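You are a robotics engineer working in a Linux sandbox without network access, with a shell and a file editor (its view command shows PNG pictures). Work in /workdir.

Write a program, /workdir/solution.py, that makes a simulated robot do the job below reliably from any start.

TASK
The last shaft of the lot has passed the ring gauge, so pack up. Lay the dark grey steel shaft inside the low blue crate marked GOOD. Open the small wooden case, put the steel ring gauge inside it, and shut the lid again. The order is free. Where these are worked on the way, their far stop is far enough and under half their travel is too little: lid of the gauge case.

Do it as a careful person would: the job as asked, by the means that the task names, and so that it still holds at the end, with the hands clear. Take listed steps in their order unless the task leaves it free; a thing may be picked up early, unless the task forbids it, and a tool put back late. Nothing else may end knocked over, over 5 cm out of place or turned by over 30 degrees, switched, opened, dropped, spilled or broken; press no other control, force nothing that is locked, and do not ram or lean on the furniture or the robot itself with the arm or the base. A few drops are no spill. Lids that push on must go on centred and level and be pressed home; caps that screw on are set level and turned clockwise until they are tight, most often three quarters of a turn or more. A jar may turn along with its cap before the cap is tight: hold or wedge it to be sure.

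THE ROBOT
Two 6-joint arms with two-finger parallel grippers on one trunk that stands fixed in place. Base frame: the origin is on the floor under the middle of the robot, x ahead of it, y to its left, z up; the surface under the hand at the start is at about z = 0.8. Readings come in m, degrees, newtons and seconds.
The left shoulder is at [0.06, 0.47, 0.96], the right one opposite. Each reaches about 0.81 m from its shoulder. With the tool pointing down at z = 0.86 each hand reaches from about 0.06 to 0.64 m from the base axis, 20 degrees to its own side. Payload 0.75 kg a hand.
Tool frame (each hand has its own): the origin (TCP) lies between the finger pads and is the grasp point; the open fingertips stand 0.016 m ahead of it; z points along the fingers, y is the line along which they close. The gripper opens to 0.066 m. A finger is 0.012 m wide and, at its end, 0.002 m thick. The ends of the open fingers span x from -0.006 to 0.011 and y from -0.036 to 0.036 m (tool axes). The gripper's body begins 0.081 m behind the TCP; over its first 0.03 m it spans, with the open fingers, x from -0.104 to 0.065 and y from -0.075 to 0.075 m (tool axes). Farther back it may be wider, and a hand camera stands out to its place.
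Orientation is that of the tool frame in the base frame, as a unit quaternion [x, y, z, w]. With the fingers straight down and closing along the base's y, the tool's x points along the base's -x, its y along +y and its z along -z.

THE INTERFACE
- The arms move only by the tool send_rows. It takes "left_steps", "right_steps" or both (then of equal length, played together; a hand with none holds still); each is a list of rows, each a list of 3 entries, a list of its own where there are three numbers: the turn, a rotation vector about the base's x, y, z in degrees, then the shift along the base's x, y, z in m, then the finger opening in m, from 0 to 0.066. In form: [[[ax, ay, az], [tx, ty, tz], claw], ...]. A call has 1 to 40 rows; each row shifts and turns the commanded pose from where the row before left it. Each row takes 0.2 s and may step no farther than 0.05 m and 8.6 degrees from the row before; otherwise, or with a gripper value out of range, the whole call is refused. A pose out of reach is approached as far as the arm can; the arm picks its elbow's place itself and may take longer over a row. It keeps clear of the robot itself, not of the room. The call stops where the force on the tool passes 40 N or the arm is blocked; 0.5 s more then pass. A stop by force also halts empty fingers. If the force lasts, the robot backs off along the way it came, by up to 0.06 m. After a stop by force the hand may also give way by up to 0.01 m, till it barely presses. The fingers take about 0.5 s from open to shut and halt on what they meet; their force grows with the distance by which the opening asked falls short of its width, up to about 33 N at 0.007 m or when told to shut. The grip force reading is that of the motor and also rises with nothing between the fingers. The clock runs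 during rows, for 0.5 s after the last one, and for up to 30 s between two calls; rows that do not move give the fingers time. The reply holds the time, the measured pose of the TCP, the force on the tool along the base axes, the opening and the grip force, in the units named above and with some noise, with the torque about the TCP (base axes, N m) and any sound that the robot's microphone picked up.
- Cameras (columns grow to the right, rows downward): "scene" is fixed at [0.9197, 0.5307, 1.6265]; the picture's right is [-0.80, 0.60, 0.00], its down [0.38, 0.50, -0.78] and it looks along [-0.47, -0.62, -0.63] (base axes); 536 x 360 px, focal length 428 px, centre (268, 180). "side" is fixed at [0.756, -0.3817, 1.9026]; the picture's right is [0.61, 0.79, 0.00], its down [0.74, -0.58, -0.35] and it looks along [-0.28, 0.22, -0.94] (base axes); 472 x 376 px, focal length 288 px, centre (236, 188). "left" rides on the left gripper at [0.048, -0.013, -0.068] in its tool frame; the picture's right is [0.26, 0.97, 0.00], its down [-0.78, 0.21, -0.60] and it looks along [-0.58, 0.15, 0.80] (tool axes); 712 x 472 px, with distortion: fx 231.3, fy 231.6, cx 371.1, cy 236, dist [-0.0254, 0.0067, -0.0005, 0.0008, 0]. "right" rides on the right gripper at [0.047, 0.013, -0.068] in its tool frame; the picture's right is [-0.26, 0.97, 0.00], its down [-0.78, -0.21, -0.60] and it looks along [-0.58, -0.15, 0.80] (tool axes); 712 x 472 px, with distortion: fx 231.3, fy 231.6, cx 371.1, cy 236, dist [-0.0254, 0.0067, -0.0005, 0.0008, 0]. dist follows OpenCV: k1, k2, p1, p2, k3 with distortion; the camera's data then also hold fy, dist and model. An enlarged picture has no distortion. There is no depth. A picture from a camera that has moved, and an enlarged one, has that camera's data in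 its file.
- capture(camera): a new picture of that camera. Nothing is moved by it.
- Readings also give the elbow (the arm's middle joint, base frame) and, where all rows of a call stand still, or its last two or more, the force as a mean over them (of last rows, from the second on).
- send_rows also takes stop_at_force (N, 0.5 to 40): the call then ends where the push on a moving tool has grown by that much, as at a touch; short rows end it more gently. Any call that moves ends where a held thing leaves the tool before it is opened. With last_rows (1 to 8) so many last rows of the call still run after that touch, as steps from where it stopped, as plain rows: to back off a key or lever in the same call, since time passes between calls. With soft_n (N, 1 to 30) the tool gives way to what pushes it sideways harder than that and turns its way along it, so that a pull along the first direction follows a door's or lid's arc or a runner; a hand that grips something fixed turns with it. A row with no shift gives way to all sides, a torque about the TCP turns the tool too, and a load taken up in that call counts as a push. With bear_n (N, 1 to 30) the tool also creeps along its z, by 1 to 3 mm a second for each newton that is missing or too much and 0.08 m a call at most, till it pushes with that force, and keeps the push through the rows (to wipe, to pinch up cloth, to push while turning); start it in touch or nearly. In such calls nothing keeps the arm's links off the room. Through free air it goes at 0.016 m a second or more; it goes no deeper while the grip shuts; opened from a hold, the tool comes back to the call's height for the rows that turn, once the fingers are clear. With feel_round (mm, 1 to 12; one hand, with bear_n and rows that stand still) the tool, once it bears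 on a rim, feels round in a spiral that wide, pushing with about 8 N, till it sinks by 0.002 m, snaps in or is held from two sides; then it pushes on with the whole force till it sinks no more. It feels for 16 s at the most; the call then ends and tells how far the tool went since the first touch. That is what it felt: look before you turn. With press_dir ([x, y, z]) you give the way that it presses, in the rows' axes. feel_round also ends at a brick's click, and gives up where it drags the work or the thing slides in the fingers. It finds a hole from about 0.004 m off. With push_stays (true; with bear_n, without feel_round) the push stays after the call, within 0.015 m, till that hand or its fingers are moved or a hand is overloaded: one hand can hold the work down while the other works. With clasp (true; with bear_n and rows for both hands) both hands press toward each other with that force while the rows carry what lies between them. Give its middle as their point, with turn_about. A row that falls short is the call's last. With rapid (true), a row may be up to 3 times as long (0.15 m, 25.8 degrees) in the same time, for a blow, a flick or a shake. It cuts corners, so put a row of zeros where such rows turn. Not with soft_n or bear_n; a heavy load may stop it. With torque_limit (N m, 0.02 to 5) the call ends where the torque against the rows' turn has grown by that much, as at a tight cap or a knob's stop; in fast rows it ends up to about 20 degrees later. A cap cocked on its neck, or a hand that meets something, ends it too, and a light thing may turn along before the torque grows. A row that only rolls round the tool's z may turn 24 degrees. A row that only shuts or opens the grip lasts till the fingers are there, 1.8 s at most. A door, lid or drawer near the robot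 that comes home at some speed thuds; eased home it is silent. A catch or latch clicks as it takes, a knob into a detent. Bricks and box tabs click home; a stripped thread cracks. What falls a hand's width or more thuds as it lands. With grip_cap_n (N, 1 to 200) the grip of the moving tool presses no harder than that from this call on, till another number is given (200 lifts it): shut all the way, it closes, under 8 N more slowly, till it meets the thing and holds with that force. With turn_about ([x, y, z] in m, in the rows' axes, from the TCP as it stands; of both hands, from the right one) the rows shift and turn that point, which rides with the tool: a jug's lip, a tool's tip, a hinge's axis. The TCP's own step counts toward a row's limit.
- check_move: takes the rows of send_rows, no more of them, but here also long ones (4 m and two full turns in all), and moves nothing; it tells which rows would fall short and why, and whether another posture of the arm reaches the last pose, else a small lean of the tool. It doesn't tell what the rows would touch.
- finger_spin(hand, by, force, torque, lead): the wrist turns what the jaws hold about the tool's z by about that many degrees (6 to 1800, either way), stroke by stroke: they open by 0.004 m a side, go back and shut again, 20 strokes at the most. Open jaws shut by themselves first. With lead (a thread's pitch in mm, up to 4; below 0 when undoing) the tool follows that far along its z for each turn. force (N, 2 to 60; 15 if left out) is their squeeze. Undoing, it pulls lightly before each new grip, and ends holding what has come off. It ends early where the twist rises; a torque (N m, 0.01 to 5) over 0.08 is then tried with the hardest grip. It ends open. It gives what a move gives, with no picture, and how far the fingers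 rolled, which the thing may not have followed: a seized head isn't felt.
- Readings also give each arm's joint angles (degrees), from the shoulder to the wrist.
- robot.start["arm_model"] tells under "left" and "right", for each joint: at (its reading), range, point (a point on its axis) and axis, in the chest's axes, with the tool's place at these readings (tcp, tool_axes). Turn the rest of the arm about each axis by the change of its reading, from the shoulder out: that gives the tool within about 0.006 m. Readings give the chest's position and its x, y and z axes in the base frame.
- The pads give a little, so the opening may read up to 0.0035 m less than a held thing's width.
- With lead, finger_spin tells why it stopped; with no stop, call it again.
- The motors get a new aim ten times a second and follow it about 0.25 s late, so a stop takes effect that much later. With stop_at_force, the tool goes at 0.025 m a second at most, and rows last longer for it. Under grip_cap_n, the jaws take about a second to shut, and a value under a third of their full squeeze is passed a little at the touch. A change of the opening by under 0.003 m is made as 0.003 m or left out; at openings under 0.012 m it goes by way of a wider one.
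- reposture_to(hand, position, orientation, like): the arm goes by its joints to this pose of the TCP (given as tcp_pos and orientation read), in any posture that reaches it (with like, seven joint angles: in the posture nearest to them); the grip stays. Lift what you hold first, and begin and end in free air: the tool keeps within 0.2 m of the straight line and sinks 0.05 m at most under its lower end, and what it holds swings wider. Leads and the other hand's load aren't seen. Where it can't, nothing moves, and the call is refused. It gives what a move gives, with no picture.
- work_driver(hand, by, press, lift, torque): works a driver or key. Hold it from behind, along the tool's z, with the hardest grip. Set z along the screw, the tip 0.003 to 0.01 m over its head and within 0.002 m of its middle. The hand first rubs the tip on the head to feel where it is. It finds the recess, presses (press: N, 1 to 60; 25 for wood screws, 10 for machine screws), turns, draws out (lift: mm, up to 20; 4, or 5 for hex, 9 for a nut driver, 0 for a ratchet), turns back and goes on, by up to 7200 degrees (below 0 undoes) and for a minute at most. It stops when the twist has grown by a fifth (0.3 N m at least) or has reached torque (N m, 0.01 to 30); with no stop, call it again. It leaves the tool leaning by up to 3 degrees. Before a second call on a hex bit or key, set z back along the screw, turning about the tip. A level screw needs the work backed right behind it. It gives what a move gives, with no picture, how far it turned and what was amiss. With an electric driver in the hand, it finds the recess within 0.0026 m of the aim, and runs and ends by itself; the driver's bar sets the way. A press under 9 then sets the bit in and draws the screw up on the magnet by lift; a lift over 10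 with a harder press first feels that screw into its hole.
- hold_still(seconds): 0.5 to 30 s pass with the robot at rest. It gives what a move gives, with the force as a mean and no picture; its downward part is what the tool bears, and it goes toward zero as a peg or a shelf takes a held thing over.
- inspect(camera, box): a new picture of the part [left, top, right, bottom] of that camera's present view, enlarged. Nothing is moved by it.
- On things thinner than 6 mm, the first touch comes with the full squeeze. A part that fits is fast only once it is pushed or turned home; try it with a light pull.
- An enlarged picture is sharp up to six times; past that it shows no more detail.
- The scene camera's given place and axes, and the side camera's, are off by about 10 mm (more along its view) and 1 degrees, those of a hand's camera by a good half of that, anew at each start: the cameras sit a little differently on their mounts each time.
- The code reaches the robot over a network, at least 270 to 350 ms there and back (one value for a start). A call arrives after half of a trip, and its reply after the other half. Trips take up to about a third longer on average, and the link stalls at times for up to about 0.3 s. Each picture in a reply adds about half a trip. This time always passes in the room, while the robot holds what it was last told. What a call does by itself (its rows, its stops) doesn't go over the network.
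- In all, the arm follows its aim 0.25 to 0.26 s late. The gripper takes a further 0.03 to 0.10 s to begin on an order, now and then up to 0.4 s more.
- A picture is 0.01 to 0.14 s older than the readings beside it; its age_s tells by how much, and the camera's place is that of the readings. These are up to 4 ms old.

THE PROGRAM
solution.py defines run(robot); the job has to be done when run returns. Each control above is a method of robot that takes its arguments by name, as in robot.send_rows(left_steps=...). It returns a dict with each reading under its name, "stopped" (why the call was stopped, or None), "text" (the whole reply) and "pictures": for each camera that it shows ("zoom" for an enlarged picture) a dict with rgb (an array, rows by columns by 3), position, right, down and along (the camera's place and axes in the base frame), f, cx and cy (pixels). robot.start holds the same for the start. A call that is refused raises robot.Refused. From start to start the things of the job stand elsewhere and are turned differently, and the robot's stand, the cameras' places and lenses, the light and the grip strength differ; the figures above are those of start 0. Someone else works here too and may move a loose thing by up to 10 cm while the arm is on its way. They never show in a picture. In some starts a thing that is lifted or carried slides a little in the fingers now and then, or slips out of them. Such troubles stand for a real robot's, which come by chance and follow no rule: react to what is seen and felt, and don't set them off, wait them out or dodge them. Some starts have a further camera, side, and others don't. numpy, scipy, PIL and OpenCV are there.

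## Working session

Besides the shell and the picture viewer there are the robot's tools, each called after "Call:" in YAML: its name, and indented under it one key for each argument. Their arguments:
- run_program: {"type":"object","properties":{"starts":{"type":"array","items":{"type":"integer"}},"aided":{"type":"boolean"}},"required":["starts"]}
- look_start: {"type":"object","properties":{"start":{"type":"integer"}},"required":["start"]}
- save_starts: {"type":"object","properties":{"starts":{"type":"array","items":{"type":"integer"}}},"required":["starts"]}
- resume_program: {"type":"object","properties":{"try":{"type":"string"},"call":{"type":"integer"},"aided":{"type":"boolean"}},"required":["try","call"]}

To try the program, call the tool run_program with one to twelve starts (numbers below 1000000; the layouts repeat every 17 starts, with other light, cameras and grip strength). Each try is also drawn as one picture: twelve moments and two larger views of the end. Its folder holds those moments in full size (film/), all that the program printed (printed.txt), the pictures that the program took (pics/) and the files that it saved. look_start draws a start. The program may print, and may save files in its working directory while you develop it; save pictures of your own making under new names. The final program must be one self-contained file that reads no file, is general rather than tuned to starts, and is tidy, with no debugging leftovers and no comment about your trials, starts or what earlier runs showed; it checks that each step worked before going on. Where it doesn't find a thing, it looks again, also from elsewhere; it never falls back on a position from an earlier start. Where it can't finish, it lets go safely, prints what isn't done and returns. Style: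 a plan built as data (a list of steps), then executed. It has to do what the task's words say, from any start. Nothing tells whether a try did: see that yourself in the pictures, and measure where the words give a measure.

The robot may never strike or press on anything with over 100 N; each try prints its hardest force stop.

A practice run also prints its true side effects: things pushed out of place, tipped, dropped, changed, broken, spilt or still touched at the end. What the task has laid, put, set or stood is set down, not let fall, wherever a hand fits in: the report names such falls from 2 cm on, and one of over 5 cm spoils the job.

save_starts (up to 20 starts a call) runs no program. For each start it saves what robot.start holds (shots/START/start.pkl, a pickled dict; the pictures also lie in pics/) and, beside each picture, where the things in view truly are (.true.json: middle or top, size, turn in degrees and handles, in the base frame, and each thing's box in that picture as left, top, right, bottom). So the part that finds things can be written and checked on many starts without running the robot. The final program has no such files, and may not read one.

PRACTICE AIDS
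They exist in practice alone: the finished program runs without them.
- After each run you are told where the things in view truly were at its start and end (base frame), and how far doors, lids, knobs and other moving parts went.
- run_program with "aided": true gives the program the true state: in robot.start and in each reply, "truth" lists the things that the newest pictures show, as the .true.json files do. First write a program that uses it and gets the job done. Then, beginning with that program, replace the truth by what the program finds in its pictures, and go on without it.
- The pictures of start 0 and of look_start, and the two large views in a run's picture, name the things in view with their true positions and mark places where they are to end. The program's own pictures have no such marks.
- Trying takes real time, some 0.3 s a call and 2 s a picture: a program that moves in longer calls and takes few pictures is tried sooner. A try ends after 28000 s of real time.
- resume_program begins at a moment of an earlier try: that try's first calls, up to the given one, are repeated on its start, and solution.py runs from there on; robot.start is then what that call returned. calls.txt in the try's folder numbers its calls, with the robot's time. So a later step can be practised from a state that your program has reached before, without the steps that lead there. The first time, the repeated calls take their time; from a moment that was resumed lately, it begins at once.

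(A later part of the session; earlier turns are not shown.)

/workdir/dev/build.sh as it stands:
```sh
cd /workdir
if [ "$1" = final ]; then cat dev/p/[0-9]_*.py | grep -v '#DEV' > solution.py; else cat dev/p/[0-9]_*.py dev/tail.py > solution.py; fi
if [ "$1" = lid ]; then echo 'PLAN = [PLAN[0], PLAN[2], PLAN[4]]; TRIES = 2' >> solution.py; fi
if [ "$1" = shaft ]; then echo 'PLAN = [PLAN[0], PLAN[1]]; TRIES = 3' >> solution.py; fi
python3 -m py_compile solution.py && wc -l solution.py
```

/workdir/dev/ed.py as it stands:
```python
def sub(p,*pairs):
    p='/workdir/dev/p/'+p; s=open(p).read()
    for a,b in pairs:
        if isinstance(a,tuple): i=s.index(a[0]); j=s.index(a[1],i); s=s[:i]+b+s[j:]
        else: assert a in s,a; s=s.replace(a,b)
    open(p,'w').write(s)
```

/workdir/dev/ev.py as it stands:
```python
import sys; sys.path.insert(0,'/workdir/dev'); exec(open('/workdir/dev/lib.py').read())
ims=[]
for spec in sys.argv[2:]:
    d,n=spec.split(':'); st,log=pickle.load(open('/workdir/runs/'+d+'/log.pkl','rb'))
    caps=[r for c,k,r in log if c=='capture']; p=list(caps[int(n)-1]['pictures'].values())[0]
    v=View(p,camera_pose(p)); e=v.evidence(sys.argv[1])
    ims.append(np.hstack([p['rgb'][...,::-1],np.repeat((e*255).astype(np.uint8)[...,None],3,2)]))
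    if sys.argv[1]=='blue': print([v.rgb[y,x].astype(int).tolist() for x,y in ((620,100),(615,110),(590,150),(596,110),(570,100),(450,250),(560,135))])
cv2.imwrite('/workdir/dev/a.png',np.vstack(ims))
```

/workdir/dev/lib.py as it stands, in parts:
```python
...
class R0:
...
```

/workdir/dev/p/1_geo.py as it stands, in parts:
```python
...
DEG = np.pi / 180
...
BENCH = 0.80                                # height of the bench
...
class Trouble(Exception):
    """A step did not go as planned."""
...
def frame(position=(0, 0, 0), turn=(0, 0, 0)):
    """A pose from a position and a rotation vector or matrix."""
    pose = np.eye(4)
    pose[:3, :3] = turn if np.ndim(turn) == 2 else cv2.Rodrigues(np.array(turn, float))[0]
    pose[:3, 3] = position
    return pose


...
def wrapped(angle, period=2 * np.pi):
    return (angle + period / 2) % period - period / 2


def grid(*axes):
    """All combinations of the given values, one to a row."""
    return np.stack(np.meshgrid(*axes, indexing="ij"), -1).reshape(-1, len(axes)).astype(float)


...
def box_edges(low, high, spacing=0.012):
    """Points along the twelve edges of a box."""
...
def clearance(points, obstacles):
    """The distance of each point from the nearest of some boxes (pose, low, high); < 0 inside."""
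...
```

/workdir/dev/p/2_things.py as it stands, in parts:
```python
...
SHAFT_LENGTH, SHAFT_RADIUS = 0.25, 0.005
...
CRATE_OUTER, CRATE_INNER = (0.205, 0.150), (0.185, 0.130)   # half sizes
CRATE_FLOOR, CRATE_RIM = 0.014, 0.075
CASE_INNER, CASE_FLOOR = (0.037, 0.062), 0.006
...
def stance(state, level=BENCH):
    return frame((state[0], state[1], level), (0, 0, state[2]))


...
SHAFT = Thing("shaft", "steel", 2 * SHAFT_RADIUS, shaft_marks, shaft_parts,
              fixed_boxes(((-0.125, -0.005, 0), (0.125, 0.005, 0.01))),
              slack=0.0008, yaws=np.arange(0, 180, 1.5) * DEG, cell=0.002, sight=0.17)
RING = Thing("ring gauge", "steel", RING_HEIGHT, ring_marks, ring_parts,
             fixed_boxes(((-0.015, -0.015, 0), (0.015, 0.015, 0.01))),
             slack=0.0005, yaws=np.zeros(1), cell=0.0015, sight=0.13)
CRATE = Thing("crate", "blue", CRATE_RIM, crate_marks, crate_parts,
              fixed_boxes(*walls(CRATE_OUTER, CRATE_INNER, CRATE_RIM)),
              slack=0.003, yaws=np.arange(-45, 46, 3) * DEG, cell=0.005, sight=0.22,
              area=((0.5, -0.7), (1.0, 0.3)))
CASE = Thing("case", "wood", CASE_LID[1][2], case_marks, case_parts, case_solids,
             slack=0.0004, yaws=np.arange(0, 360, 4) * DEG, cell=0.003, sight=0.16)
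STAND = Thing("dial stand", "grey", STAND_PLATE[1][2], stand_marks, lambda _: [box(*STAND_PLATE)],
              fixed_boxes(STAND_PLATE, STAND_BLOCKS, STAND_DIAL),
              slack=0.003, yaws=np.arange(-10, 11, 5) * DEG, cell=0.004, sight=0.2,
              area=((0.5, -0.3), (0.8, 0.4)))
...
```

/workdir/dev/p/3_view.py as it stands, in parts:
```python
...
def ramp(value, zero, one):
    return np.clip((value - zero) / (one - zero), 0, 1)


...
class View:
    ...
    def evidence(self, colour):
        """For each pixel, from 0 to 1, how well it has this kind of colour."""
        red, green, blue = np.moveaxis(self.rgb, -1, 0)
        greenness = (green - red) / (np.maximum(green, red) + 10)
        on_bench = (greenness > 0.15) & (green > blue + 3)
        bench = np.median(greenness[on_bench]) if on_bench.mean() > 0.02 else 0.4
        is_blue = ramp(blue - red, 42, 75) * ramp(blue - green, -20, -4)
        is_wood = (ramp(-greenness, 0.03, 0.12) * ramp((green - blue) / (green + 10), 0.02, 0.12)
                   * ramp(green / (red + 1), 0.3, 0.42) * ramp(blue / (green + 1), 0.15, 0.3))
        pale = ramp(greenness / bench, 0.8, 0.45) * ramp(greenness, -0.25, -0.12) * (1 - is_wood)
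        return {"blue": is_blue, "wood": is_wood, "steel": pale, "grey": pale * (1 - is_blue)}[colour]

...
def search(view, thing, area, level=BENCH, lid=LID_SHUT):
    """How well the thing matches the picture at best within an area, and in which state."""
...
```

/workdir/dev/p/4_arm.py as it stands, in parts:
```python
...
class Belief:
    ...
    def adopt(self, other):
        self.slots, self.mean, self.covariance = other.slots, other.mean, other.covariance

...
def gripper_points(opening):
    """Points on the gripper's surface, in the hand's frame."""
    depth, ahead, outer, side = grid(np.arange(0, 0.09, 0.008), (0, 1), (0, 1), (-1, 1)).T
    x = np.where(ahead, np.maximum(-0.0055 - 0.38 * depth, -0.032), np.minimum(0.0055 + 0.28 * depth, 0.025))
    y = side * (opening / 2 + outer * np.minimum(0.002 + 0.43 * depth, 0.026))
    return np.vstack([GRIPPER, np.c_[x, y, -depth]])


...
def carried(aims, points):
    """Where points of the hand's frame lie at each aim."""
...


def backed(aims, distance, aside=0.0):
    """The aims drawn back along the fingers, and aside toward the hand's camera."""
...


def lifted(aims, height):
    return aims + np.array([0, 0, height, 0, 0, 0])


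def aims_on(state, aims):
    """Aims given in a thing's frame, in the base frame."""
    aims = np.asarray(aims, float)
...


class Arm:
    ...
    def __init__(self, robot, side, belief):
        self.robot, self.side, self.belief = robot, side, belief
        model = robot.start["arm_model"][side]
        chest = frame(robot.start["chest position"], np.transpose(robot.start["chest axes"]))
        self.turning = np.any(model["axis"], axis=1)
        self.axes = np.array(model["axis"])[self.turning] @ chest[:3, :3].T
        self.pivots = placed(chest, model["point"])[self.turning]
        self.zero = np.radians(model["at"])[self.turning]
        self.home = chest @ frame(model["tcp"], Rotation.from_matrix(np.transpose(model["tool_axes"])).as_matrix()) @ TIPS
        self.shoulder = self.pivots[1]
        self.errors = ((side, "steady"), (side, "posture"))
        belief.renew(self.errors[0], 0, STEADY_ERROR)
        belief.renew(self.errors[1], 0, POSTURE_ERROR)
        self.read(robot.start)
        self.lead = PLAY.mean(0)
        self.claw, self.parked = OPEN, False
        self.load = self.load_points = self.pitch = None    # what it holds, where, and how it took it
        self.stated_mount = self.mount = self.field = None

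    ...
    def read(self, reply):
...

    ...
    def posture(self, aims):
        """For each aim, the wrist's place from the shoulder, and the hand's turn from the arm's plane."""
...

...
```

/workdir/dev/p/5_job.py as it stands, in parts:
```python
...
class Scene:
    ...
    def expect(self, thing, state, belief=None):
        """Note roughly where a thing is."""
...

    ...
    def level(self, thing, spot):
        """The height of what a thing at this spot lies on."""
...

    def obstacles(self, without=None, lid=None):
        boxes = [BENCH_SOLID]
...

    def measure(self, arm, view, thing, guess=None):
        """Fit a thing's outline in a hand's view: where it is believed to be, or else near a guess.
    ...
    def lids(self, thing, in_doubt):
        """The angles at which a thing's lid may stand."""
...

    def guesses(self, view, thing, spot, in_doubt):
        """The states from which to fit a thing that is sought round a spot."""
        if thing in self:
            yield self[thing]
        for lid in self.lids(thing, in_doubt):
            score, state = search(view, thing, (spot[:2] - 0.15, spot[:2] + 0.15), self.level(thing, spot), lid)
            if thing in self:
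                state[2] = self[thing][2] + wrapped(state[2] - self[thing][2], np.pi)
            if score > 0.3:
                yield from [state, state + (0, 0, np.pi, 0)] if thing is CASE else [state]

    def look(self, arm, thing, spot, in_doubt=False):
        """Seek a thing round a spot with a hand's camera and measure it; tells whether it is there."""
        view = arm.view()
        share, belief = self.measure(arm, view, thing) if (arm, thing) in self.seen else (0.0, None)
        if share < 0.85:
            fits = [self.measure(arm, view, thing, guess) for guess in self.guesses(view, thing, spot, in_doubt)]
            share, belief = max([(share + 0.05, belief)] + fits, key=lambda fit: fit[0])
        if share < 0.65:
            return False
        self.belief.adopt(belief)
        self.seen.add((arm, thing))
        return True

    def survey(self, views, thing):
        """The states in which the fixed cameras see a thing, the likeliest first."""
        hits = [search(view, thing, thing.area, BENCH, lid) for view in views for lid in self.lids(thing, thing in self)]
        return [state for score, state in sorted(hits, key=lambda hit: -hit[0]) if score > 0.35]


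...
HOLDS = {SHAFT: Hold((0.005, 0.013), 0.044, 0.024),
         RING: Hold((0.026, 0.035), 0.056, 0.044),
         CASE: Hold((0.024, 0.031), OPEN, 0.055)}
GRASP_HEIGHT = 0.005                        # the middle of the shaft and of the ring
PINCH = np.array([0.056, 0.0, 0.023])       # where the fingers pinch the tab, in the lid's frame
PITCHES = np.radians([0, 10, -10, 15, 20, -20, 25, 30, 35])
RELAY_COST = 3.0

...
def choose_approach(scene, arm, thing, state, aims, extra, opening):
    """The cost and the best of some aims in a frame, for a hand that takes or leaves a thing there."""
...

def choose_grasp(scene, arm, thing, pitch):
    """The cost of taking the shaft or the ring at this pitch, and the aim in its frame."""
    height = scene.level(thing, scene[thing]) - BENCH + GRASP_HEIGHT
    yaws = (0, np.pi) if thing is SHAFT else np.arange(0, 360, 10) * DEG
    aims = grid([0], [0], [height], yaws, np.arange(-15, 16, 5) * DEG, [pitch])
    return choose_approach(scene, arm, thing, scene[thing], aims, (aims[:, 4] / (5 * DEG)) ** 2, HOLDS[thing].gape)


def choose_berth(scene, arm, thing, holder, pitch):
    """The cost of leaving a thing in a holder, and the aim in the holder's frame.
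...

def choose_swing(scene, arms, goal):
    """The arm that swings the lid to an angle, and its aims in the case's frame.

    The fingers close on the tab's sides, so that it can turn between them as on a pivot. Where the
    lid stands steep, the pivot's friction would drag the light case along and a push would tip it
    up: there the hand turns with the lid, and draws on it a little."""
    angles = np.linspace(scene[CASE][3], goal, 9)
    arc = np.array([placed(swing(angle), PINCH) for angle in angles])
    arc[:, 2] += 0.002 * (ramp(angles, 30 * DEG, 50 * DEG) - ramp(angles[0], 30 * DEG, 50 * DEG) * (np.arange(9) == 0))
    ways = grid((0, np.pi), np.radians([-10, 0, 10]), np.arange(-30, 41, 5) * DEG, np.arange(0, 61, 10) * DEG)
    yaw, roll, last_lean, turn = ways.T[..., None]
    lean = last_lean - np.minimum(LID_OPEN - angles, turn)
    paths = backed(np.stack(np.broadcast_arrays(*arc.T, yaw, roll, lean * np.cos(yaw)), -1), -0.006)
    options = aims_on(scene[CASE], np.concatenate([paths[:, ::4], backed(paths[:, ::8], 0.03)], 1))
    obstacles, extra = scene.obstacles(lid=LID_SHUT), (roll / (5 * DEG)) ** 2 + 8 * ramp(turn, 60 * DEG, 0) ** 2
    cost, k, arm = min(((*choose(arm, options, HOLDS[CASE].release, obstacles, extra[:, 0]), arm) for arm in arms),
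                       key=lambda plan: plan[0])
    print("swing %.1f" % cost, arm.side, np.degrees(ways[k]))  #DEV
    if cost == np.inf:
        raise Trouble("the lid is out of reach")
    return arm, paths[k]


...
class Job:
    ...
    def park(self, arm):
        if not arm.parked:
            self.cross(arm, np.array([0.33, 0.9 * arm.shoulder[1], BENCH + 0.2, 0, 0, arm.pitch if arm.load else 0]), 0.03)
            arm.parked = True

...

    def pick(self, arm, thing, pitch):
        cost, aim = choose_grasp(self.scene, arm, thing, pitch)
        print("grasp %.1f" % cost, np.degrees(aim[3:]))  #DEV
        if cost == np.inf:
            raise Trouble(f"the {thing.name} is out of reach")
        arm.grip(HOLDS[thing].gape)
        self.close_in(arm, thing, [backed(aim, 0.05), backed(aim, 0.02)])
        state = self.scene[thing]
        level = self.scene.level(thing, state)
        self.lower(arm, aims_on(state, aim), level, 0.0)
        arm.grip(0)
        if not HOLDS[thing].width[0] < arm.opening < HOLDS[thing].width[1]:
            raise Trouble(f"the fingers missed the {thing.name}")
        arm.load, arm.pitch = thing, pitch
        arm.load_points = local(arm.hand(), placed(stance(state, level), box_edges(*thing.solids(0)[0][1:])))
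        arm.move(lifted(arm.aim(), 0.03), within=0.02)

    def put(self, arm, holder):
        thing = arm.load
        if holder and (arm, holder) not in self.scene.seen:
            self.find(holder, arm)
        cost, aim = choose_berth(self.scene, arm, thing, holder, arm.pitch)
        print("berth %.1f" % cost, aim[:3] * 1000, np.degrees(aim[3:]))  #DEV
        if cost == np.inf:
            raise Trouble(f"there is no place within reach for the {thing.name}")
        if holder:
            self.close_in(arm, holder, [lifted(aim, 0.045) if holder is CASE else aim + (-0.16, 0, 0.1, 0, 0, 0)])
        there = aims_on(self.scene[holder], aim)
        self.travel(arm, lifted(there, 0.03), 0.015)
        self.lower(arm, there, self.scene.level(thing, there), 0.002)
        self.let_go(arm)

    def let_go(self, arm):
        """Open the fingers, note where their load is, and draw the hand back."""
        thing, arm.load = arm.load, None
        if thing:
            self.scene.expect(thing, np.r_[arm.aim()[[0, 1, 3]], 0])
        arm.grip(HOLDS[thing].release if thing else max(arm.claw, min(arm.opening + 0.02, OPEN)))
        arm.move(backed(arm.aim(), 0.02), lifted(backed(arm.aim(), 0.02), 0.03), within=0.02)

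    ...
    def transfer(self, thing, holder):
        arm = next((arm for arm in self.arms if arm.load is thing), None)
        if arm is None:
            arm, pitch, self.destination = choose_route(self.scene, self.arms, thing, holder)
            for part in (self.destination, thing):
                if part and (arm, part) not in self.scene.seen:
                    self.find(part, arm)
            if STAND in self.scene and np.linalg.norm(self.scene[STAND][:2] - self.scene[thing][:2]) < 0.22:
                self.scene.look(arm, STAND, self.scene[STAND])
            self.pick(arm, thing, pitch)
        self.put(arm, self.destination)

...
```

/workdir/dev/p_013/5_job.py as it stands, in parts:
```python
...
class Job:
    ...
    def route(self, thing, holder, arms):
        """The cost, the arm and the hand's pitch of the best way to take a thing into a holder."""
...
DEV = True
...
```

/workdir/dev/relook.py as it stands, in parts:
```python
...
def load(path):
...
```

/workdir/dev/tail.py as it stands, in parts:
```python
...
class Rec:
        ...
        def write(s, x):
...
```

View /workdir/dev/a.png

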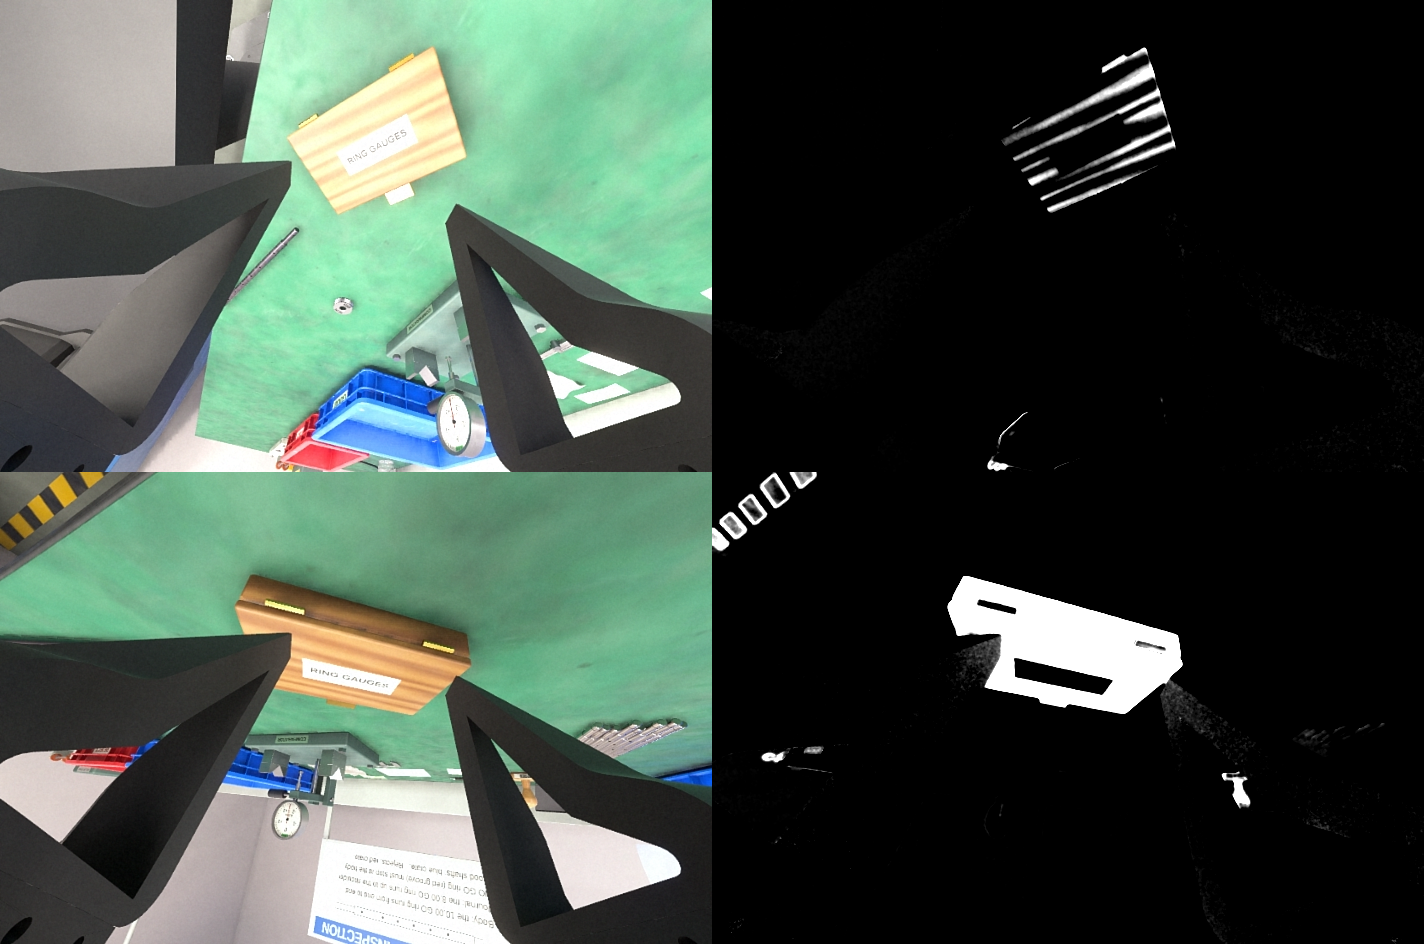

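```bash
cd /workdir; export OMP_NUM_THREADS=1 OPENBLAS_NUM_THREADS=1
cat > /tmp/e.py <<'EOF'
exec(open('/workdir/dev/ed.py').read())
sub('3_view.py', ('''        is_wood = (ramp(-greenness, 0.03, 0.12) * ramp(''', '''        glare = 0.12 * ramp(red, 240, 252)
        is_wood = (ramp(glare - greenness, 0.03, 0.12) * ramp('''))
sub('5_job.py', (('    def guesses(', '    def survey('), '''    def guesses(self, view, thing, spot, in_doubt):
        """The states from which to fit a thing that is sought round a spot."""
        if thing in self:
            yield self[thing]
        for lid in self.lids(thing, in_doubt):
            score, state = search(view, thing, (spot[:2] - 0.15, spot[:2] + 0.15), self.level(thing, spot), lid)
            if thing in self:
                state[2] = self[thing][2] + wrapped(state[2] - self[thing][2], np.pi)
            if score > 0.3:
                yield state

    def look(self, arm, thing, spot, in_doubt=False):
        """Seek a thing round a spot with a hand's camera and measure it; tells whether it is there."""
        view = arm.view()
        fits = [self.measure(arm, view, thing)] if (arm, thing) in self.seen else []
        if not fits or fits[0][0] < 0.85:
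            fits += [self.measure(arm, view, thing, guess) for guess in self.guesses(view, thing, spot, in_doubt)]
        if thing is CASE and (in_doubt or len(fits) > 1):   # only its tab tells its front from its back
            fits += [self.measure(arm, view, thing, belief[thing] + (0, 0, np.pi, 0)) for _, belief in fits]
        best = max((share for share, _ in fits), default=0)
        if best < 0.65:
            return False
        self.belief.adopt(next(belief for share, belief in fits if share > best - 0.04))
        self.seen.add((arm, thing))
        return True

'''))
EOF
python3 /tmp/e.py; bash dev/build.sh lid; python3 dev/ev.py wood 016_start6:6 016_start6:9; cat dev/relook.py; cat dev/t_search.py; cat dev/lib.py
```

```text
1297 solution.py
# relook.py [-v] [-t thing] rundirs : runs the logged looks through the current dev build (overlays in /tmp/rl/<run>/ov)
import sys,os,shutil,pickle,io,contextlib,numpy as np
sys.path.insert(0,'/workdir/dev'); from replay import Fake, End
def load(path):
    g={'__name__':'sol'}; sys.modules['sol']=type(sys)('sol'); exec(open(path).read(),g); return g
def events(d):
    f=d+'/events.pkl'
    if os.path.exists(f): return pickle.load(open(f,'rb'))
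    g=load(d+'/solution.py'); S,A=g['Scene'],g['Arm']; ev=[]; fake=Fake(d); look,expect,cal=S.look,S.expect,A.calibrate
    def l(s,arm,thing,spot,in_doubt=False):
        ev.append(('look',arm.side,fake.k,arm.opening,arm.load and arm.load.name,arm.load_points,thing.name,np.array(spot),in_doubt,(arm,thing) in s.seen)); return look(s,arm,thing,spot,in_doubt)
    def e(s,thing,state,belief=None):
        if belief is None: ev.append(('expect',thing.name,np.array(state)))
        return expect(s,thing,state,belief)
    def c(s): ev.append(('cal',s.side,fake.k,s.joints,s.opening)); return cal(s)
    S.look,S.expect,A.calibrate=l,e,c
    os.makedirs('/tmp/ev',exist_ok=True); os.chdir('/tmp/ev'); g['run'](fake); pickle.dump(ev,open(f,'wb')); return ev
args=sys.argv[1:]; verbose='-v' in args; only=args[args.index('-t')+1] if '-t' in args else None
for d in [os.path.abspath(a) for a in args if os.path.isdir(a)]:
    ev=events(d); w='/tmp/rl/'+os.path.basename(d); shutil.rmtree(w,ignore_errors=True); os.makedirs(w); os.chdir(w)
    g=load('/workdir/solution.py'); fake=Fake(d); rec=g['REC']=g['Rec'](fake); job=g['Job'](rec); T={t.name:t for t in g['THINGS']}; arms={a.side:a for a in job.arms}
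    print('==',os.path.basename(d))
    def seek(k,arm):
        for c,kw,r in fake.log[fake.k:k]:
            rec.note(r)
            if c!='capture': arm.read(r)
        last=next(r for c,kw,r in fake.log[k-1::-1] if c!='capture'); arm.read(last)
        fake.k=k; rec.n=sum(c=='capture' for c,_,_ in fake.log[:k])
    for e in ev:
        buf=io.StringIO()
        with contextlib.redirect_stdout(buf):
            if e[0]=='expect': job.scene.expect(T[e[1]],e[2]); continue
            arm=arms[e[1]]
            if e[2]>=len(fake.log): break
            seek(e[2],arm)
            if e[0]=='cal': arm.calibrate(); continue
            if "-q" in args and rec.n>9: break
            arm.load,arm.load_points=T.get(e[4]),e[5]; thing=T[e[6]]
            if not e[9]: job.scene.seen.discard((arm,thing))
            z=arm.hand()[2,3]; ok=job.scene.look(arm,thing,e[7],e[8])
        if only and not thing.name.startswith(only): continue
        lines=[l for l in buf.getvalue().split('\n') if l.startswith('M#') or (verbose and 'search' in l)]
        if verbose: print('\n'.join(' '.join(l.split()) for l in lines))
        else: print('#%d'%rec.n,arm.side[0],thing.name[:5],'ok' if ok else 'NO',' '.join(l.split()[3][0]+l.split()[4][1:] if l.split()[4][0]=='0' else l.split()[3][0]+'1' for l in [l.replace('ring  ','ring ').replace('dial  ','dial ') for l in lines]),' '.join(g['describe'](job.scene[thing],thing).split('yaw')[1].split()[1:]) if ok else '')
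import sys,pickle,json,glob,time
exec(''.join(open(f).read() for f in sorted(glob.glob('/workdir/dev/p/[123]_*.py'))))
np.set_printoptions(precision=1,suppress=True,linewidth=200)
def truth(s):
    T={}
    for f in glob.glob(f'/workdir/shots/{s}/pics/*.true.json'):
        for t in json.load(open(f))['things']: T.setdefault(t['name'],{}).update(t)
    da=T['dial arm']['centre']
    return {SHAFT:T['dark steel shaft']['centre'][:2],RING:T['10 mm GO ring gauge']['centre'][:2],CASE:T['wooden gauge case']['centre'][:2],CRATE:T['crate for good shafts']['top'][:2],STAND:[da[0]+.022,da[1]+.004]}
AREA={CRATE:((0.5,-0.7),(1.0,0.3)),STAND:((0.5,-0.3),(0.8,0.4))}
if __name__=='__main__':
  for s in range(int(sys.argv[1]),int(sys.argv[2])):
    d=pickle.load(open(f'/workdir/shots/{s}/start.pkl','rb'));T=truth(s);o=f'{s:2d}'
    for cam in('scene','side'):
        v=View(d['pictures'][cam],camera_pose(d['pictures'][cam]));o+=' |'
        for th in(SHAFT,RING,CASE,CRATE,STAND):
            sc,st=search(v,th,AREA.get(th,WORK_AREA));e=np.linalg.norm(st[:2]-T[th])*1000
            o+=f' {th.name[:2]} {sc:.2f} {e:3.0f}'+('*' if e>55 else ' ')
    for h in('left','right'):
        p=d['pictures'][h];hand=frame(d[h+'_tcp_pos'],Rotation.from_quat(d[h+'_orientation']).as_matrix())@TIPS
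        nom=np.linalg.inv(hand)@camera_pose(p);m,sh=fit_mount(View(p,camera_pose(p)),nom,d[h+'_opening']);o+=f' {(m-nom)[:3,3]*1000}{sh:.2f}'
    print(o.replace('  ',' '))
import sys,pickle,json,glob,time,os
exec(''.join(open(f).read() for f in sorted(glob.glob('/workdir/dev/p/[0-9]_*.py'))))
np.set_printoptions(precision=2,suppress=True,linewidth=200)
class R0:
    def __init__(s,start): s.start=start
```

View /workdir/dev/a.png

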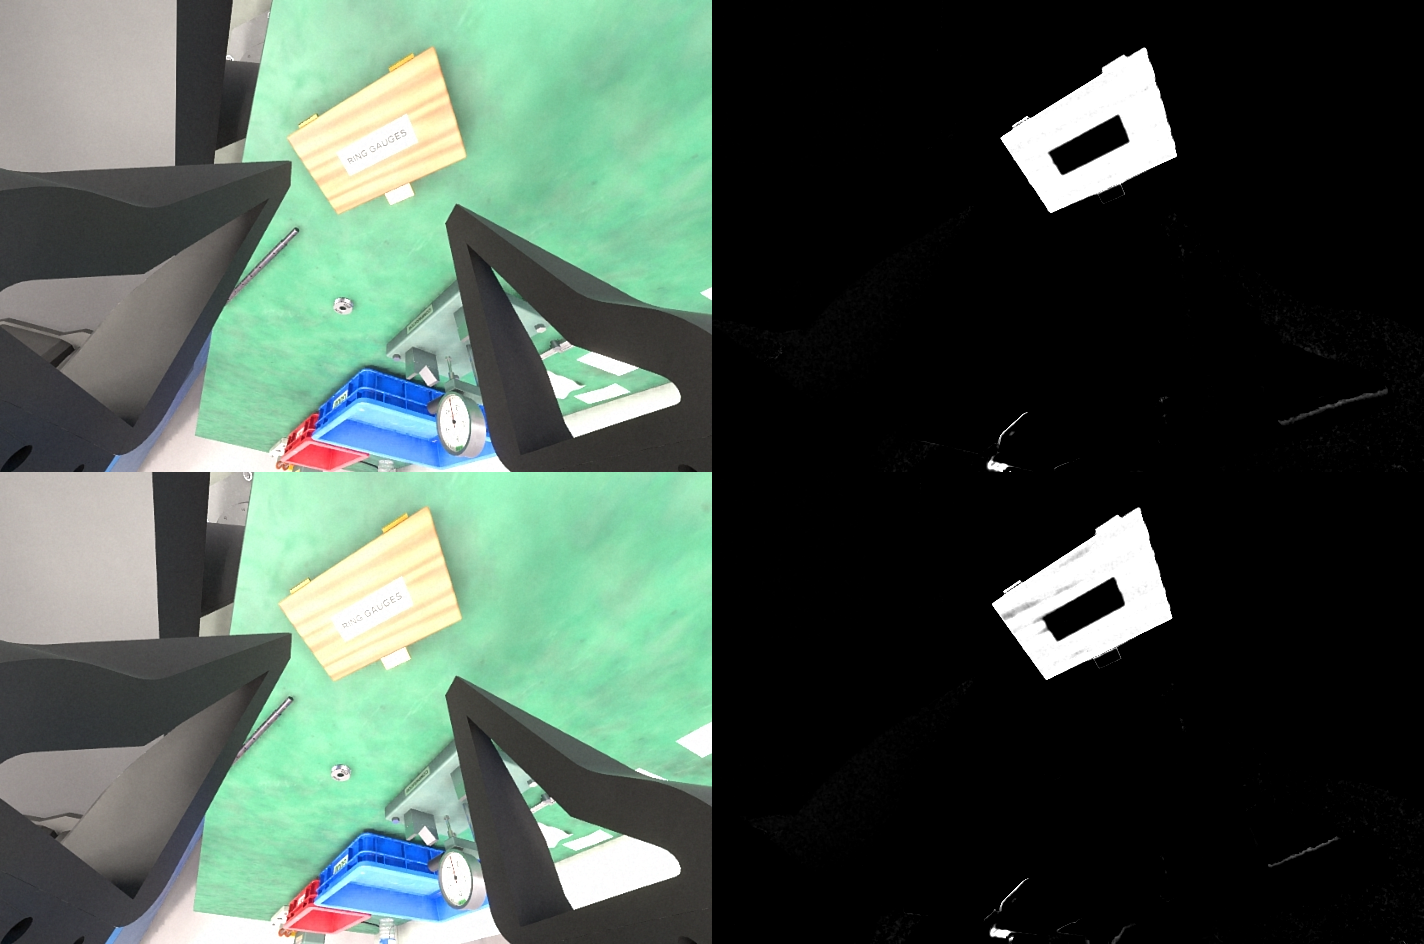

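```bash
cd /workdir; export OMP_NUM_THREADS=1 OPENBLAS_NUM_THREADS=1
cat > dev/t_reach.py <<'EOF'
import sys; exec(open('/workdir/dev/lib.py').read())
def truth(s):
    T={}
    for f in glob.glob(f'/workdir/shots/{s}/pics/*.true.json'):
        for t in json.load(open(f))['things']: T.setdefault(t['name'],{}).update(t)
    return T
def setup(s):
    d=pickle.load(open(f'/workdir/shots/{s}/start.pkl','rb'));T=truth(s);job=Job(R0(d));S=job.scene
    da=T['dial arm']['centre']
    for th,n,k,off in((SHAFT,'dark steel shaft','centre',0),(RING,'10 mm GO ring gauge','centre',0),(CASE,'wooden gauge case','centre',90),(CRATE,'crate for good shafts','top',90)):
        yaw=np.radians(T[n]['yaw']-off); yaw=wrapped(yaw,np.pi) if th is CRATE else yaw
        S.expect(th,np.r_[T[n][k][:2],yaw,0])
    S.expect(STAND,np.r_[da[0]+.022,da[1]+.004,0,0]); return job,S
if __name__=='__main__':
  for s in map(int,sys.argv[1:]):
    job,S=setup(s); print(s,'crate',S[CRATE][:3])
    for arm in job.arms:
        for p in (25,30,35,40,45,50):
            t=time.time();c,a=choose_berth(S,arm,SHAFT,CRATE,p*DEG); g=choose_grasp(S,arm,SHAFT,p*DEG)
            if c<np.inf: print('  ',arm.side,p,'berth %.1f'%c,a[:3]*1000,np.degrees(a[3:]),'stretch %.3f'%np.linalg.norm(arm.posture(aims_on(S[CRATE],a))[0]),'grasp %.1f'%g[0],'%.1fs'%(time.time()-t))
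EOF
python3 dev/t_reach.py 13 30 1 14 2
```

```text
13 crate [ 0.8  -0.2   0.02]
30 crate [ 0.8  -0.2   0.02]
1 crate [ 0.78 -0.32 -0.03]
   right 25 berth 9.7 [-26.97  -9.36  15.08] [-35.  30.  25.] stretch 0.577 grasp 1.1 0.3s
   right 30 berth 7.9 [-16.75  -9.38  15.25] [-30.  30.  30.] stretch 0.578 grasp 1.5 0.4s
   right 35 berth 6.5 [-37.47  -8.48  14.97] [ 45. -10.  35.] stretch 0.580 grasp 2.1 0.2s
   right 40 berth 6.2 [-27.11  -8.44  15.23] [ 40. -10.  40.] stretch 0.575 grasp 2.7 0.2s
   right 45 berth 6.0 [-6.63  1.24 15.52] [ 30. -10.  45.] stretch 0.579 grasp 3.3 0.3s
   right 50 berth 5.9 [-6.29  1.11 15.83] [ 25. -10.  50.] stretch 0.566 grasp 5.6 0.4s
14 crate [ 0.74 -0.26 -0.07]
   right 25 berth 4.6 [-48.04  -8.89  14.54] [ 50. -10.  25.] stretch 0.571 grasp 1.0 0.1s
   right 30 berth 3.7 [-37.82   1.43  14.74] [ 50. -10.  30.] stretch 0.570 grasp 1.5 0.1s
   right 35 berth 3.5 [-27.47   1.52  14.97] [ 45. -10.  35.] stretch 0.563 grasp 2.0 0.1s
   right 40 berth 3.6 [-17.11   1.56  15.23] [ 40. -10.  40.] stretch 0.558 grasp 2.6 0.1s
   right 45 berth 4.0 [-6.63  1.24 15.52] [ 30. -10.  45.] stretch 0.553 grasp 3.3 0.2s
   right 50 berth 4.4 [-6.68 21.92 15.79] [30.  0. 50.] stretch 0.551 grasp 5.5 0.3s
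2 crate [ 0.78 -0.32  0.  ]
   right 25 berth 8.1 [-16.92 -19.62  15.08] [-40.  30.  25.] stretch 0.582 grasp 1.0 0.3s
   right 30 berth 6.6 [-27.13 -19.53  14.93] [ 40. -20.  30.] stretch 0.580 grasp 1.4 0.2s
   right 35 berth 6.3 [-16.85 -19.5   15.15] [ 35. -20.  35.] stretch 0.578 grasp 2.0 0.2s
   right 40 berth 5.9 [-16.99   1.3   15.23] [ 35. -10.  40.] stretch 0.581 grasp 2.6 0.2s
   right 45 berth 5.7 [-6.63  1.24 15.52] [ 30. -10.  45.] stretch 0.576 grasp 3.3 0.3s
   right 50 berth 5.7 [-6.29  1.11 15.83] [ 25. -10.  50.] stretch 0.563 grasp 5.5 0.4s
```

```bash
cd /workdir; export OMP_NUM_THREADS=1 OPENBLAS_NUM_THREADS=1
cat > /tmp/e.py <<'EOF'
exec(open('/workdir/dev/ed.py').read())
sub('5_job.py', ('''PITCHES = np.radians([0, 10, -10, 15, 20, -20, 25, 30, 35])
''','''# A grasp is the hand's pitch, and how far the middle of the thing lies ahead of the fingers.
GRASPS = {RING: [(pitch * DEG, 0.0) for pitch in (0, 10, -10, 15, 20, -20, 25, 30)],
          SHAFT: [(pitch * DEG, ahead) for pitch in (0, 15, 25, 30, 35, 40) for ahead in (0.0, 0.025, 0.05)]}
'''),
(('def choose_grasp(','def choose_swing('),'''def choose_grasp(scene, arm, thing, grasp):
    """The cost of taking the shaft or the ring with this grasp, and the aim in its frame."""
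    height, (pitch, ahead) = scene.level(thing, scene[thing]) - BENCH + GRASP_HEIGHT, grasp
    yaws = (0, np.pi) if thing is SHAFT else np.arange(0, 360, 10) * DEG
    aims = grid([0], [0], [height], yaws, np.arange(-15, 16, 5) * DEG, [pitch])
    extra = (aims[:, 4] / (5 * DEG)) ** 2 + ahead / 0.008
    return choose_approach(scene, arm, thing, scene[thing], advanced(aims, -ahead), extra, HOLDS[thing].gape)


def choose_berth(scene, arm, thing, holder, grasp):
    """The cost of leaving a thing in a holder, and the aim in the holder's frame.

    With no holder, it is left on the bench between the arms."""
    pitch, ahead = grasp
    if holder is CRATE:
        aims = grid(np.arange(-0.1, 0.02, 0.01), np.arange(-0.08, 0.081, 0.01), [CRATE_FLOOR + GRASP_HEIGHT],
                    np.arange(-70, 71, 5) * DEG, np.arange(-30, 31, 10) * DEG, [pitch])
        ends = np.abs([advanced(aims, side * SHAFT_LENGTH / 2)[:, :2] for side in (-1, 1)]).max(0)
        spare = (np.subtract(CRATE_INNER, (0.03, 0)) - ends).min(1)     # other shafts lie along an end wall
        aims, spare = aims[spare > 0.015], spare[spare > 0.015]
        extra = 3 * ramp(spare, 0.04, 0.015) ** 2 + (aims[:, 4] / (25 * DEG)) ** 2
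    elif holder is CASE:
        aims = grid((0.002, 0.008), (-0.02, 0, 0.02), [CASE_FLOOR + GRASP_HEIGHT], np.arange(0, 360, 15) * DEG,
                    np.radians([-10, 0, 10]), pitch + np.radians([-10, 0, 10]))
        extra = (aims[:, 1] / 0.04) ** 2 + (np.hypot(aims[:, 4], aims[:, 5] - pitch) / (10 * DEG)) ** 2
    else:
        aims = grid(np.arange(0.33, 0.46, 0.025), np.arange(-0.2, 0.201, 0.025), [GRASP_HEIGHT],
                    np.arange(0, 360, 30) * DEG, [0], [0])
        covered = carried(lifted(aims, BENCH), box_edges(*thing.solids(0)[0][1:], spacing=0.03))
        room = clearance(covered, scene.obstacles(without=thing)[1:]).min(1)
        away = np.linalg.norm(aims[:, :2] - arm.shoulder[:2] * (1, -1), axis=1)
        extra = 10 * ramp(room, 0.07, 0.02) + 4 * ramp(away, 0.45, 0.65) + 10 * ramp(covered[..., 0].min(1), 0.3, 0.27)
        aims[:, 5] = pitch
    return choose_approach(scene, arm, thing, scene[holder], advanced(aims, -ahead), extra, HOLDS[thing].release)


def choose_route(scene, arms, thing, holder):
    """Which arm takes the thing, with what grasp, and whether to the holder or only to the other arm."""
    berths = {(arm, grasp): choose_berth(scene, arm, thing, holder, grasp)[0] for arm in arms for grasp in GRASPS[thing]}
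    routes = []
    for (arm, grasp), berth in berths.items():
        taking = choose_grasp(scene, arm, thing, grasp)[0]
        onward = RELAY_COST + min(cost + ahead / 0.008 for (other, (_, ahead)), cost in berths.items() if other is not arm)
        routes.append((taking + berth, arm, grasp, holder))
        if taking + onward < taking + berth:
            routes.append((taking + onward + choose_berth(scene, arm, thing, None, grasp)[0], arm, grasp, None))
    cost, *route = min(routes, key=lambda route: route[0])
    print("route %.1f" % cost, route[0].side, round(route[1][0] / DEG), route[1][1], route[2] and route[2].name)  #DEV
    if cost == np.inf:
        raise Trouble(f"the {thing.name} is out of reach")
    return route


'''),
('arm.pitch if arm.load else 0','arm.grasp[0] if arm.load else 0'),
('''def pick(self, arm, thing, pitch):
        cost, aim = choose_grasp(self.scene, arm, thing, pitch)''','''def pick(self, arm, thing, grasp):
        cost, aim = choose_grasp(self.scene, arm, thing, grasp)'''),
('arm.load, arm.pitch = thing, pitch','arm.load, arm.grasp = thing, grasp'),
('holder, arm.pitch)','holder, arm.grasp)'),
('np.r_[arm.aim()[[0, 1, 3]], 0]','np.r_[advanced(arm.aim(), arm.grasp[1])[[0, 1, 3]], 0]'),
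('arm, pitch, self.destination','arm, grasp, self.destination'),
('self.pick(arm, thing, pitch)','self.pick(arm, thing, grasp)'),
)
sub('4_arm.py',('self.load_points = self.pitch = None','self.load_points = self.grasp = None'),
('''def lifted(aims, height):''','''def advanced(aims, distance):
    """The aims moved on the level, the way that they face."""
    return aims + distance * np.stack([np.cos(aims[..., 3]), np.sin(aims[..., 3])], -1) @ np.eye(2, 6)


def lifted(aims, height):'''))
EOF
python3 /tmp/e.py
python3 - <<'EOF'
s=open('/workdir/dev/t_reach.py').read()
i=s.index("    for arm in job.arms:")
s=s[:i]+'''    t=time.time(); arm,g,h=choose_route(S,job.arms,SHAFT,CRATE); t=time.time()-t
    for g in [g]+[x for x in GRASPS[SHAFT] if '-v' in os.environ.get('V','')]:
        c,a=choose_berth(S,arm,SHAFT,CRATE,g)
        if c<np.inf: print('  ',round(g[0]/DEG),g[1],'berth %.1f'%c,a[:3]*1000,np.degrees(a[3:]),'stretch %.3f'%np.linalg.norm(arm.posture(aims_on(S[CRATE],a))[0]),'grasp %.1f'%choose_grasp(S,arm,SHAFT,g)[0],'%.1fs'%t)
'''
open('/workdir/dev/t_reach.py','w').write(s)
EOF
V=-v python3 dev/t_reach.py 13 1;  python3 dev/t_reach.py 0 2 3 4 5 6 7 8 9 10 11 12 14 15 16 | paste - - - | sed 's/  */ /g; s/\t/ /g'
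```

```text
13 crate [ 0.8  -0.2   0.02]
route inf left 0 0.0 crate
0 crate [ 0.73 -0.27 0. ] route 4.2 right 30 0.0 crate  30 0.0 berth 2.7 [-37.82 1.43 14.74] [ 50. -10. 30.] stretch 0.557 grasp 1.5 3.3s
2 crate [ 0.78 -0.32 0. ] route 8.1 right 30 0.0 crate  30 0.0 berth 6.6 [-27.13 -19.53 14.93] [ 40. -20. 30.] stretch 0.580 grasp 1.4 6.6s
3 crate [ 0.78 -0.37 0. ] route 7.2 right 25 0.0 crate  25 0.0 berth 6.2 [-37.45 0.62 14.74] [ 50. -20. 25.] stretch 0.578 grasp 1.0 6.2s
4 crate [ 0.73 -0.27 0. ] route 4.2 right 30 0.0 crate  30 0.0 berth 2.7 [-37.82 1.43 14.74] [ 50. -10. 30.] stretch 0.557 grasp 1.5 4.1s
5 crate [ 0.73 -0.32 0. ] route 3.5 right 25 0.0 crate  25 0.0 berth 2.5 [-38.04 1.11 14.54] [ 50. -10. 25.] stretch 0.559 grasp 1.0 3.0s
6 crate [ 0.73 -0.37 0. ] route 2.8 right 15 0.0 crate  15 0.0 berth 2.4 [-37.9 0.07 14.46] [-50. 20. 15.] stretch 0.553 grasp 0.4 4.0s
7 crate [ 0.73 -0.32 0. ] route 3.5 right 25 0.0 crate  25 0.0 berth 2.5 [-38.04 1.11 14.54] [ 50. -10. 25.] stretch 0.559 grasp 1.0 2.8s
8 crate [ 0.73 -0.37 0. ] route 2.8 right 15 0.0 crate  15 0.0 berth 2.4 [-37.9 0.07 14.46] [-50. 20. 15.] stretch 0.553 grasp 0.4 2.8s
9 crate [ 0.73 -0.32 0. ] route 3.5 right 25 0.0 crate  25 0.0 berth 2.5 [-38.04 1.11 14.54] [ 50. -10. 25.] stretch 0.559 grasp 1.0 3.0s
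10 crate [ 0.73 -0.32 0. ] route 3.6 right 25 0.0 crate  25 0.0 berth 2.5 [-38.04 1.11 14.54] [ 50. -10. 25.] stretch 0.559 grasp 1.1 2.9s
11 crate [ 0.78 -0.32 0. ] route 8.1 right 30 0.0 crate  30 0.0 berth 6.6 [-27.13 -19.53 14.93] [ 40. -20. 30.] stretch 0.580 grasp 1.4 6.6s
12 crate [ 0.78 -0.27 0. ] route 9.7 right 40 0.0 crate  40 0.0 berth 7.0 [-27.11 -8.44 15.23] [ 40. -10. 40.] stretch 0.582 grasp 2.6 7.4s
14 crate [ 0.74 -0.26 -0.07] route 5.2 right 30 0.0 crate  30 0.0 berth 3.7 [-37.82 1.43 14.74] [ 50. -10. 30.] stretch 0.570 grasp 1.5 5.0s
15 crate [ 0.73 -0.32 0. ] route 3.5 right 25 0.0 crate  25 0.0 berth 2.4 [-38.04 1.11 14.54] [ 50. -10. 25.] stretch 0.559 grasp 1.1 3.7s
16 crate [ 0.73 -0.32 0. ] route 3.4 right 25 0.0 crate  25 0.0 berth 2.4 [-38.04 1.11 14.54] [ 50. -10. 25.] stretch 0.559 grasp 1.0 3.8sTraceback (most recent call last):
  File "/workdir/dev/t_reach.py", line 17, in <module>
    t=time.time(); arm,g,h=choose_route(S,job.arms,SHAFT,CRATE); t=time.time()-t
                           ~~~~~~~~~~~~^^^^^^^^^^^^^^^^^^^^^^^^
  File "<string>", line 930, in choose_route
Trouble: the shaft is out of reach
```

```bash
cd /workdir; export OMP_NUM_THREADS=1 OPENBLAS_NUM_THREADS=1
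cat > dev/t_b13.py <<'EOF'
import sys; A=sys.argv; sys.argv=A[:1]; exec(open('/workdir/dev/t_reach.py').read())
job,S=setup(int(A[1])); arm=job.arms[1]; pts=gripper_points(0.024); body=pts[pts[:,2]<-0.05]
obs=S.obstacles(without=SHAFT)+[(stance(S[CRATE]),(-0.185,-0.13,0),(-0.149,0.13,0.024)),(stance(S[CRATE]),(-0.185,-0.13,0),(0.185,0.13,0.014))]
for res in (0.03,0.0):
  for p in (20,30,35,40,45):
    o=''
    for ahead in (0,0.025,0.05,0.075):
        aims=grid(np.arange(-0.12,0.03,0.005),np.arange(-0.08,0.041,0.01),[CRATE_FLOOR+GRASP_HEIGHT],np.arange(-80,81,5)*DEG,np.arange(-30,31,5)*DEG,[p*DEG])
        ends=np.abs([advanced(aims,s*0.125)[:,:2] for s in(-1,1)]).max(0); spare=(np.subtract(CRATE_INNER,(res,0))-ends).min(1)
        aims=backed(advanced(aims[spare>0.015],-ahead),-GRASP_HEIGHT); th=aims_on(S[CRATE],aims)
        st=np.linalg.norm(arm.posture(th)[0],axis=1); best=None
        for k in np.argsort(st):
            if st[k]>0.603: break
            c=clearance(carried(th[k],body),obs).min()
            if c>0.007: best=k;break
        o+=' | '+('-' if best is None else '%.3f %s %s'%(st[k],np.round(aims[k,:2]*1000).astype(int),np.round(np.degrees(aims[k,3:5])).astype(int)))
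    print(res,p,o,flush=True)
EOF
timeout 550 python3 dev/t_b13.py 13
```

```text
0.03 20  | - | - | - | -
0.03 30  | 0.603 [-42 -20] [ 45 -30] | 0.594 [-48 -17] [-30  30] | 0.589 [-50 -24] [-30  30] | 0.591 [-50 -17] [-25  30]
0.03 35  | 0.596 [-42 -19] [ 45 -25] | 0.584 [-48 -63] [ 30 -25] | 0.586 [-51   0] [-10  30] | 0.584 [-50 -72] [ 25 -25]
0.03 40  | 0.591 [-42 -19] [ 45 -20] | 0.580 [-44 -60] [ 25 -20] | 0.578 [-47 -61] [ 25 -20] | 0.579 [-47 -47] [ 30 -20]
0.03 45  | 0.586 [-42 -18] [ 45 -15] | 0.585 [-37 -23] [ 35 -15] | 0.582 [-49 -16] [20  0] | 0.583 [-50 -10] [25  0]
0.0 20  | 0.600 [-57 -19] [-35  30] | - | - | -
0.0 30  | 0.590 [-52 -19] [-30  30] | 0.590 [-49 -19] [-25  30] | 0.589 [-50 -24] [-30  30] | 0.591 [-50 -17] [-25  30]
0.0 35  | 0.588 [-52 -60] [ 25 -20] | 0.584 [-48 -63] [ 30 -25] | 0.586 [-51   0] [-10  30] | 0.584 [-50 -72] [ 25 -25]
0.0 40  | 0.578 [-47 -60] [ 25 -20] | 0.580 [-44 -60] [ 25 -20] | 0.578 [-47 -61] [ 25 -20] | 0.579 [-47 -47] [ 30 -20]
0.0 45  | 0.582 [-52  -9] [25  0] | 0.583 [-50  -7] [20  5] | 0.582 [-49 -16] [20  0] | 0.582 [-46 -36] [5 0]
```

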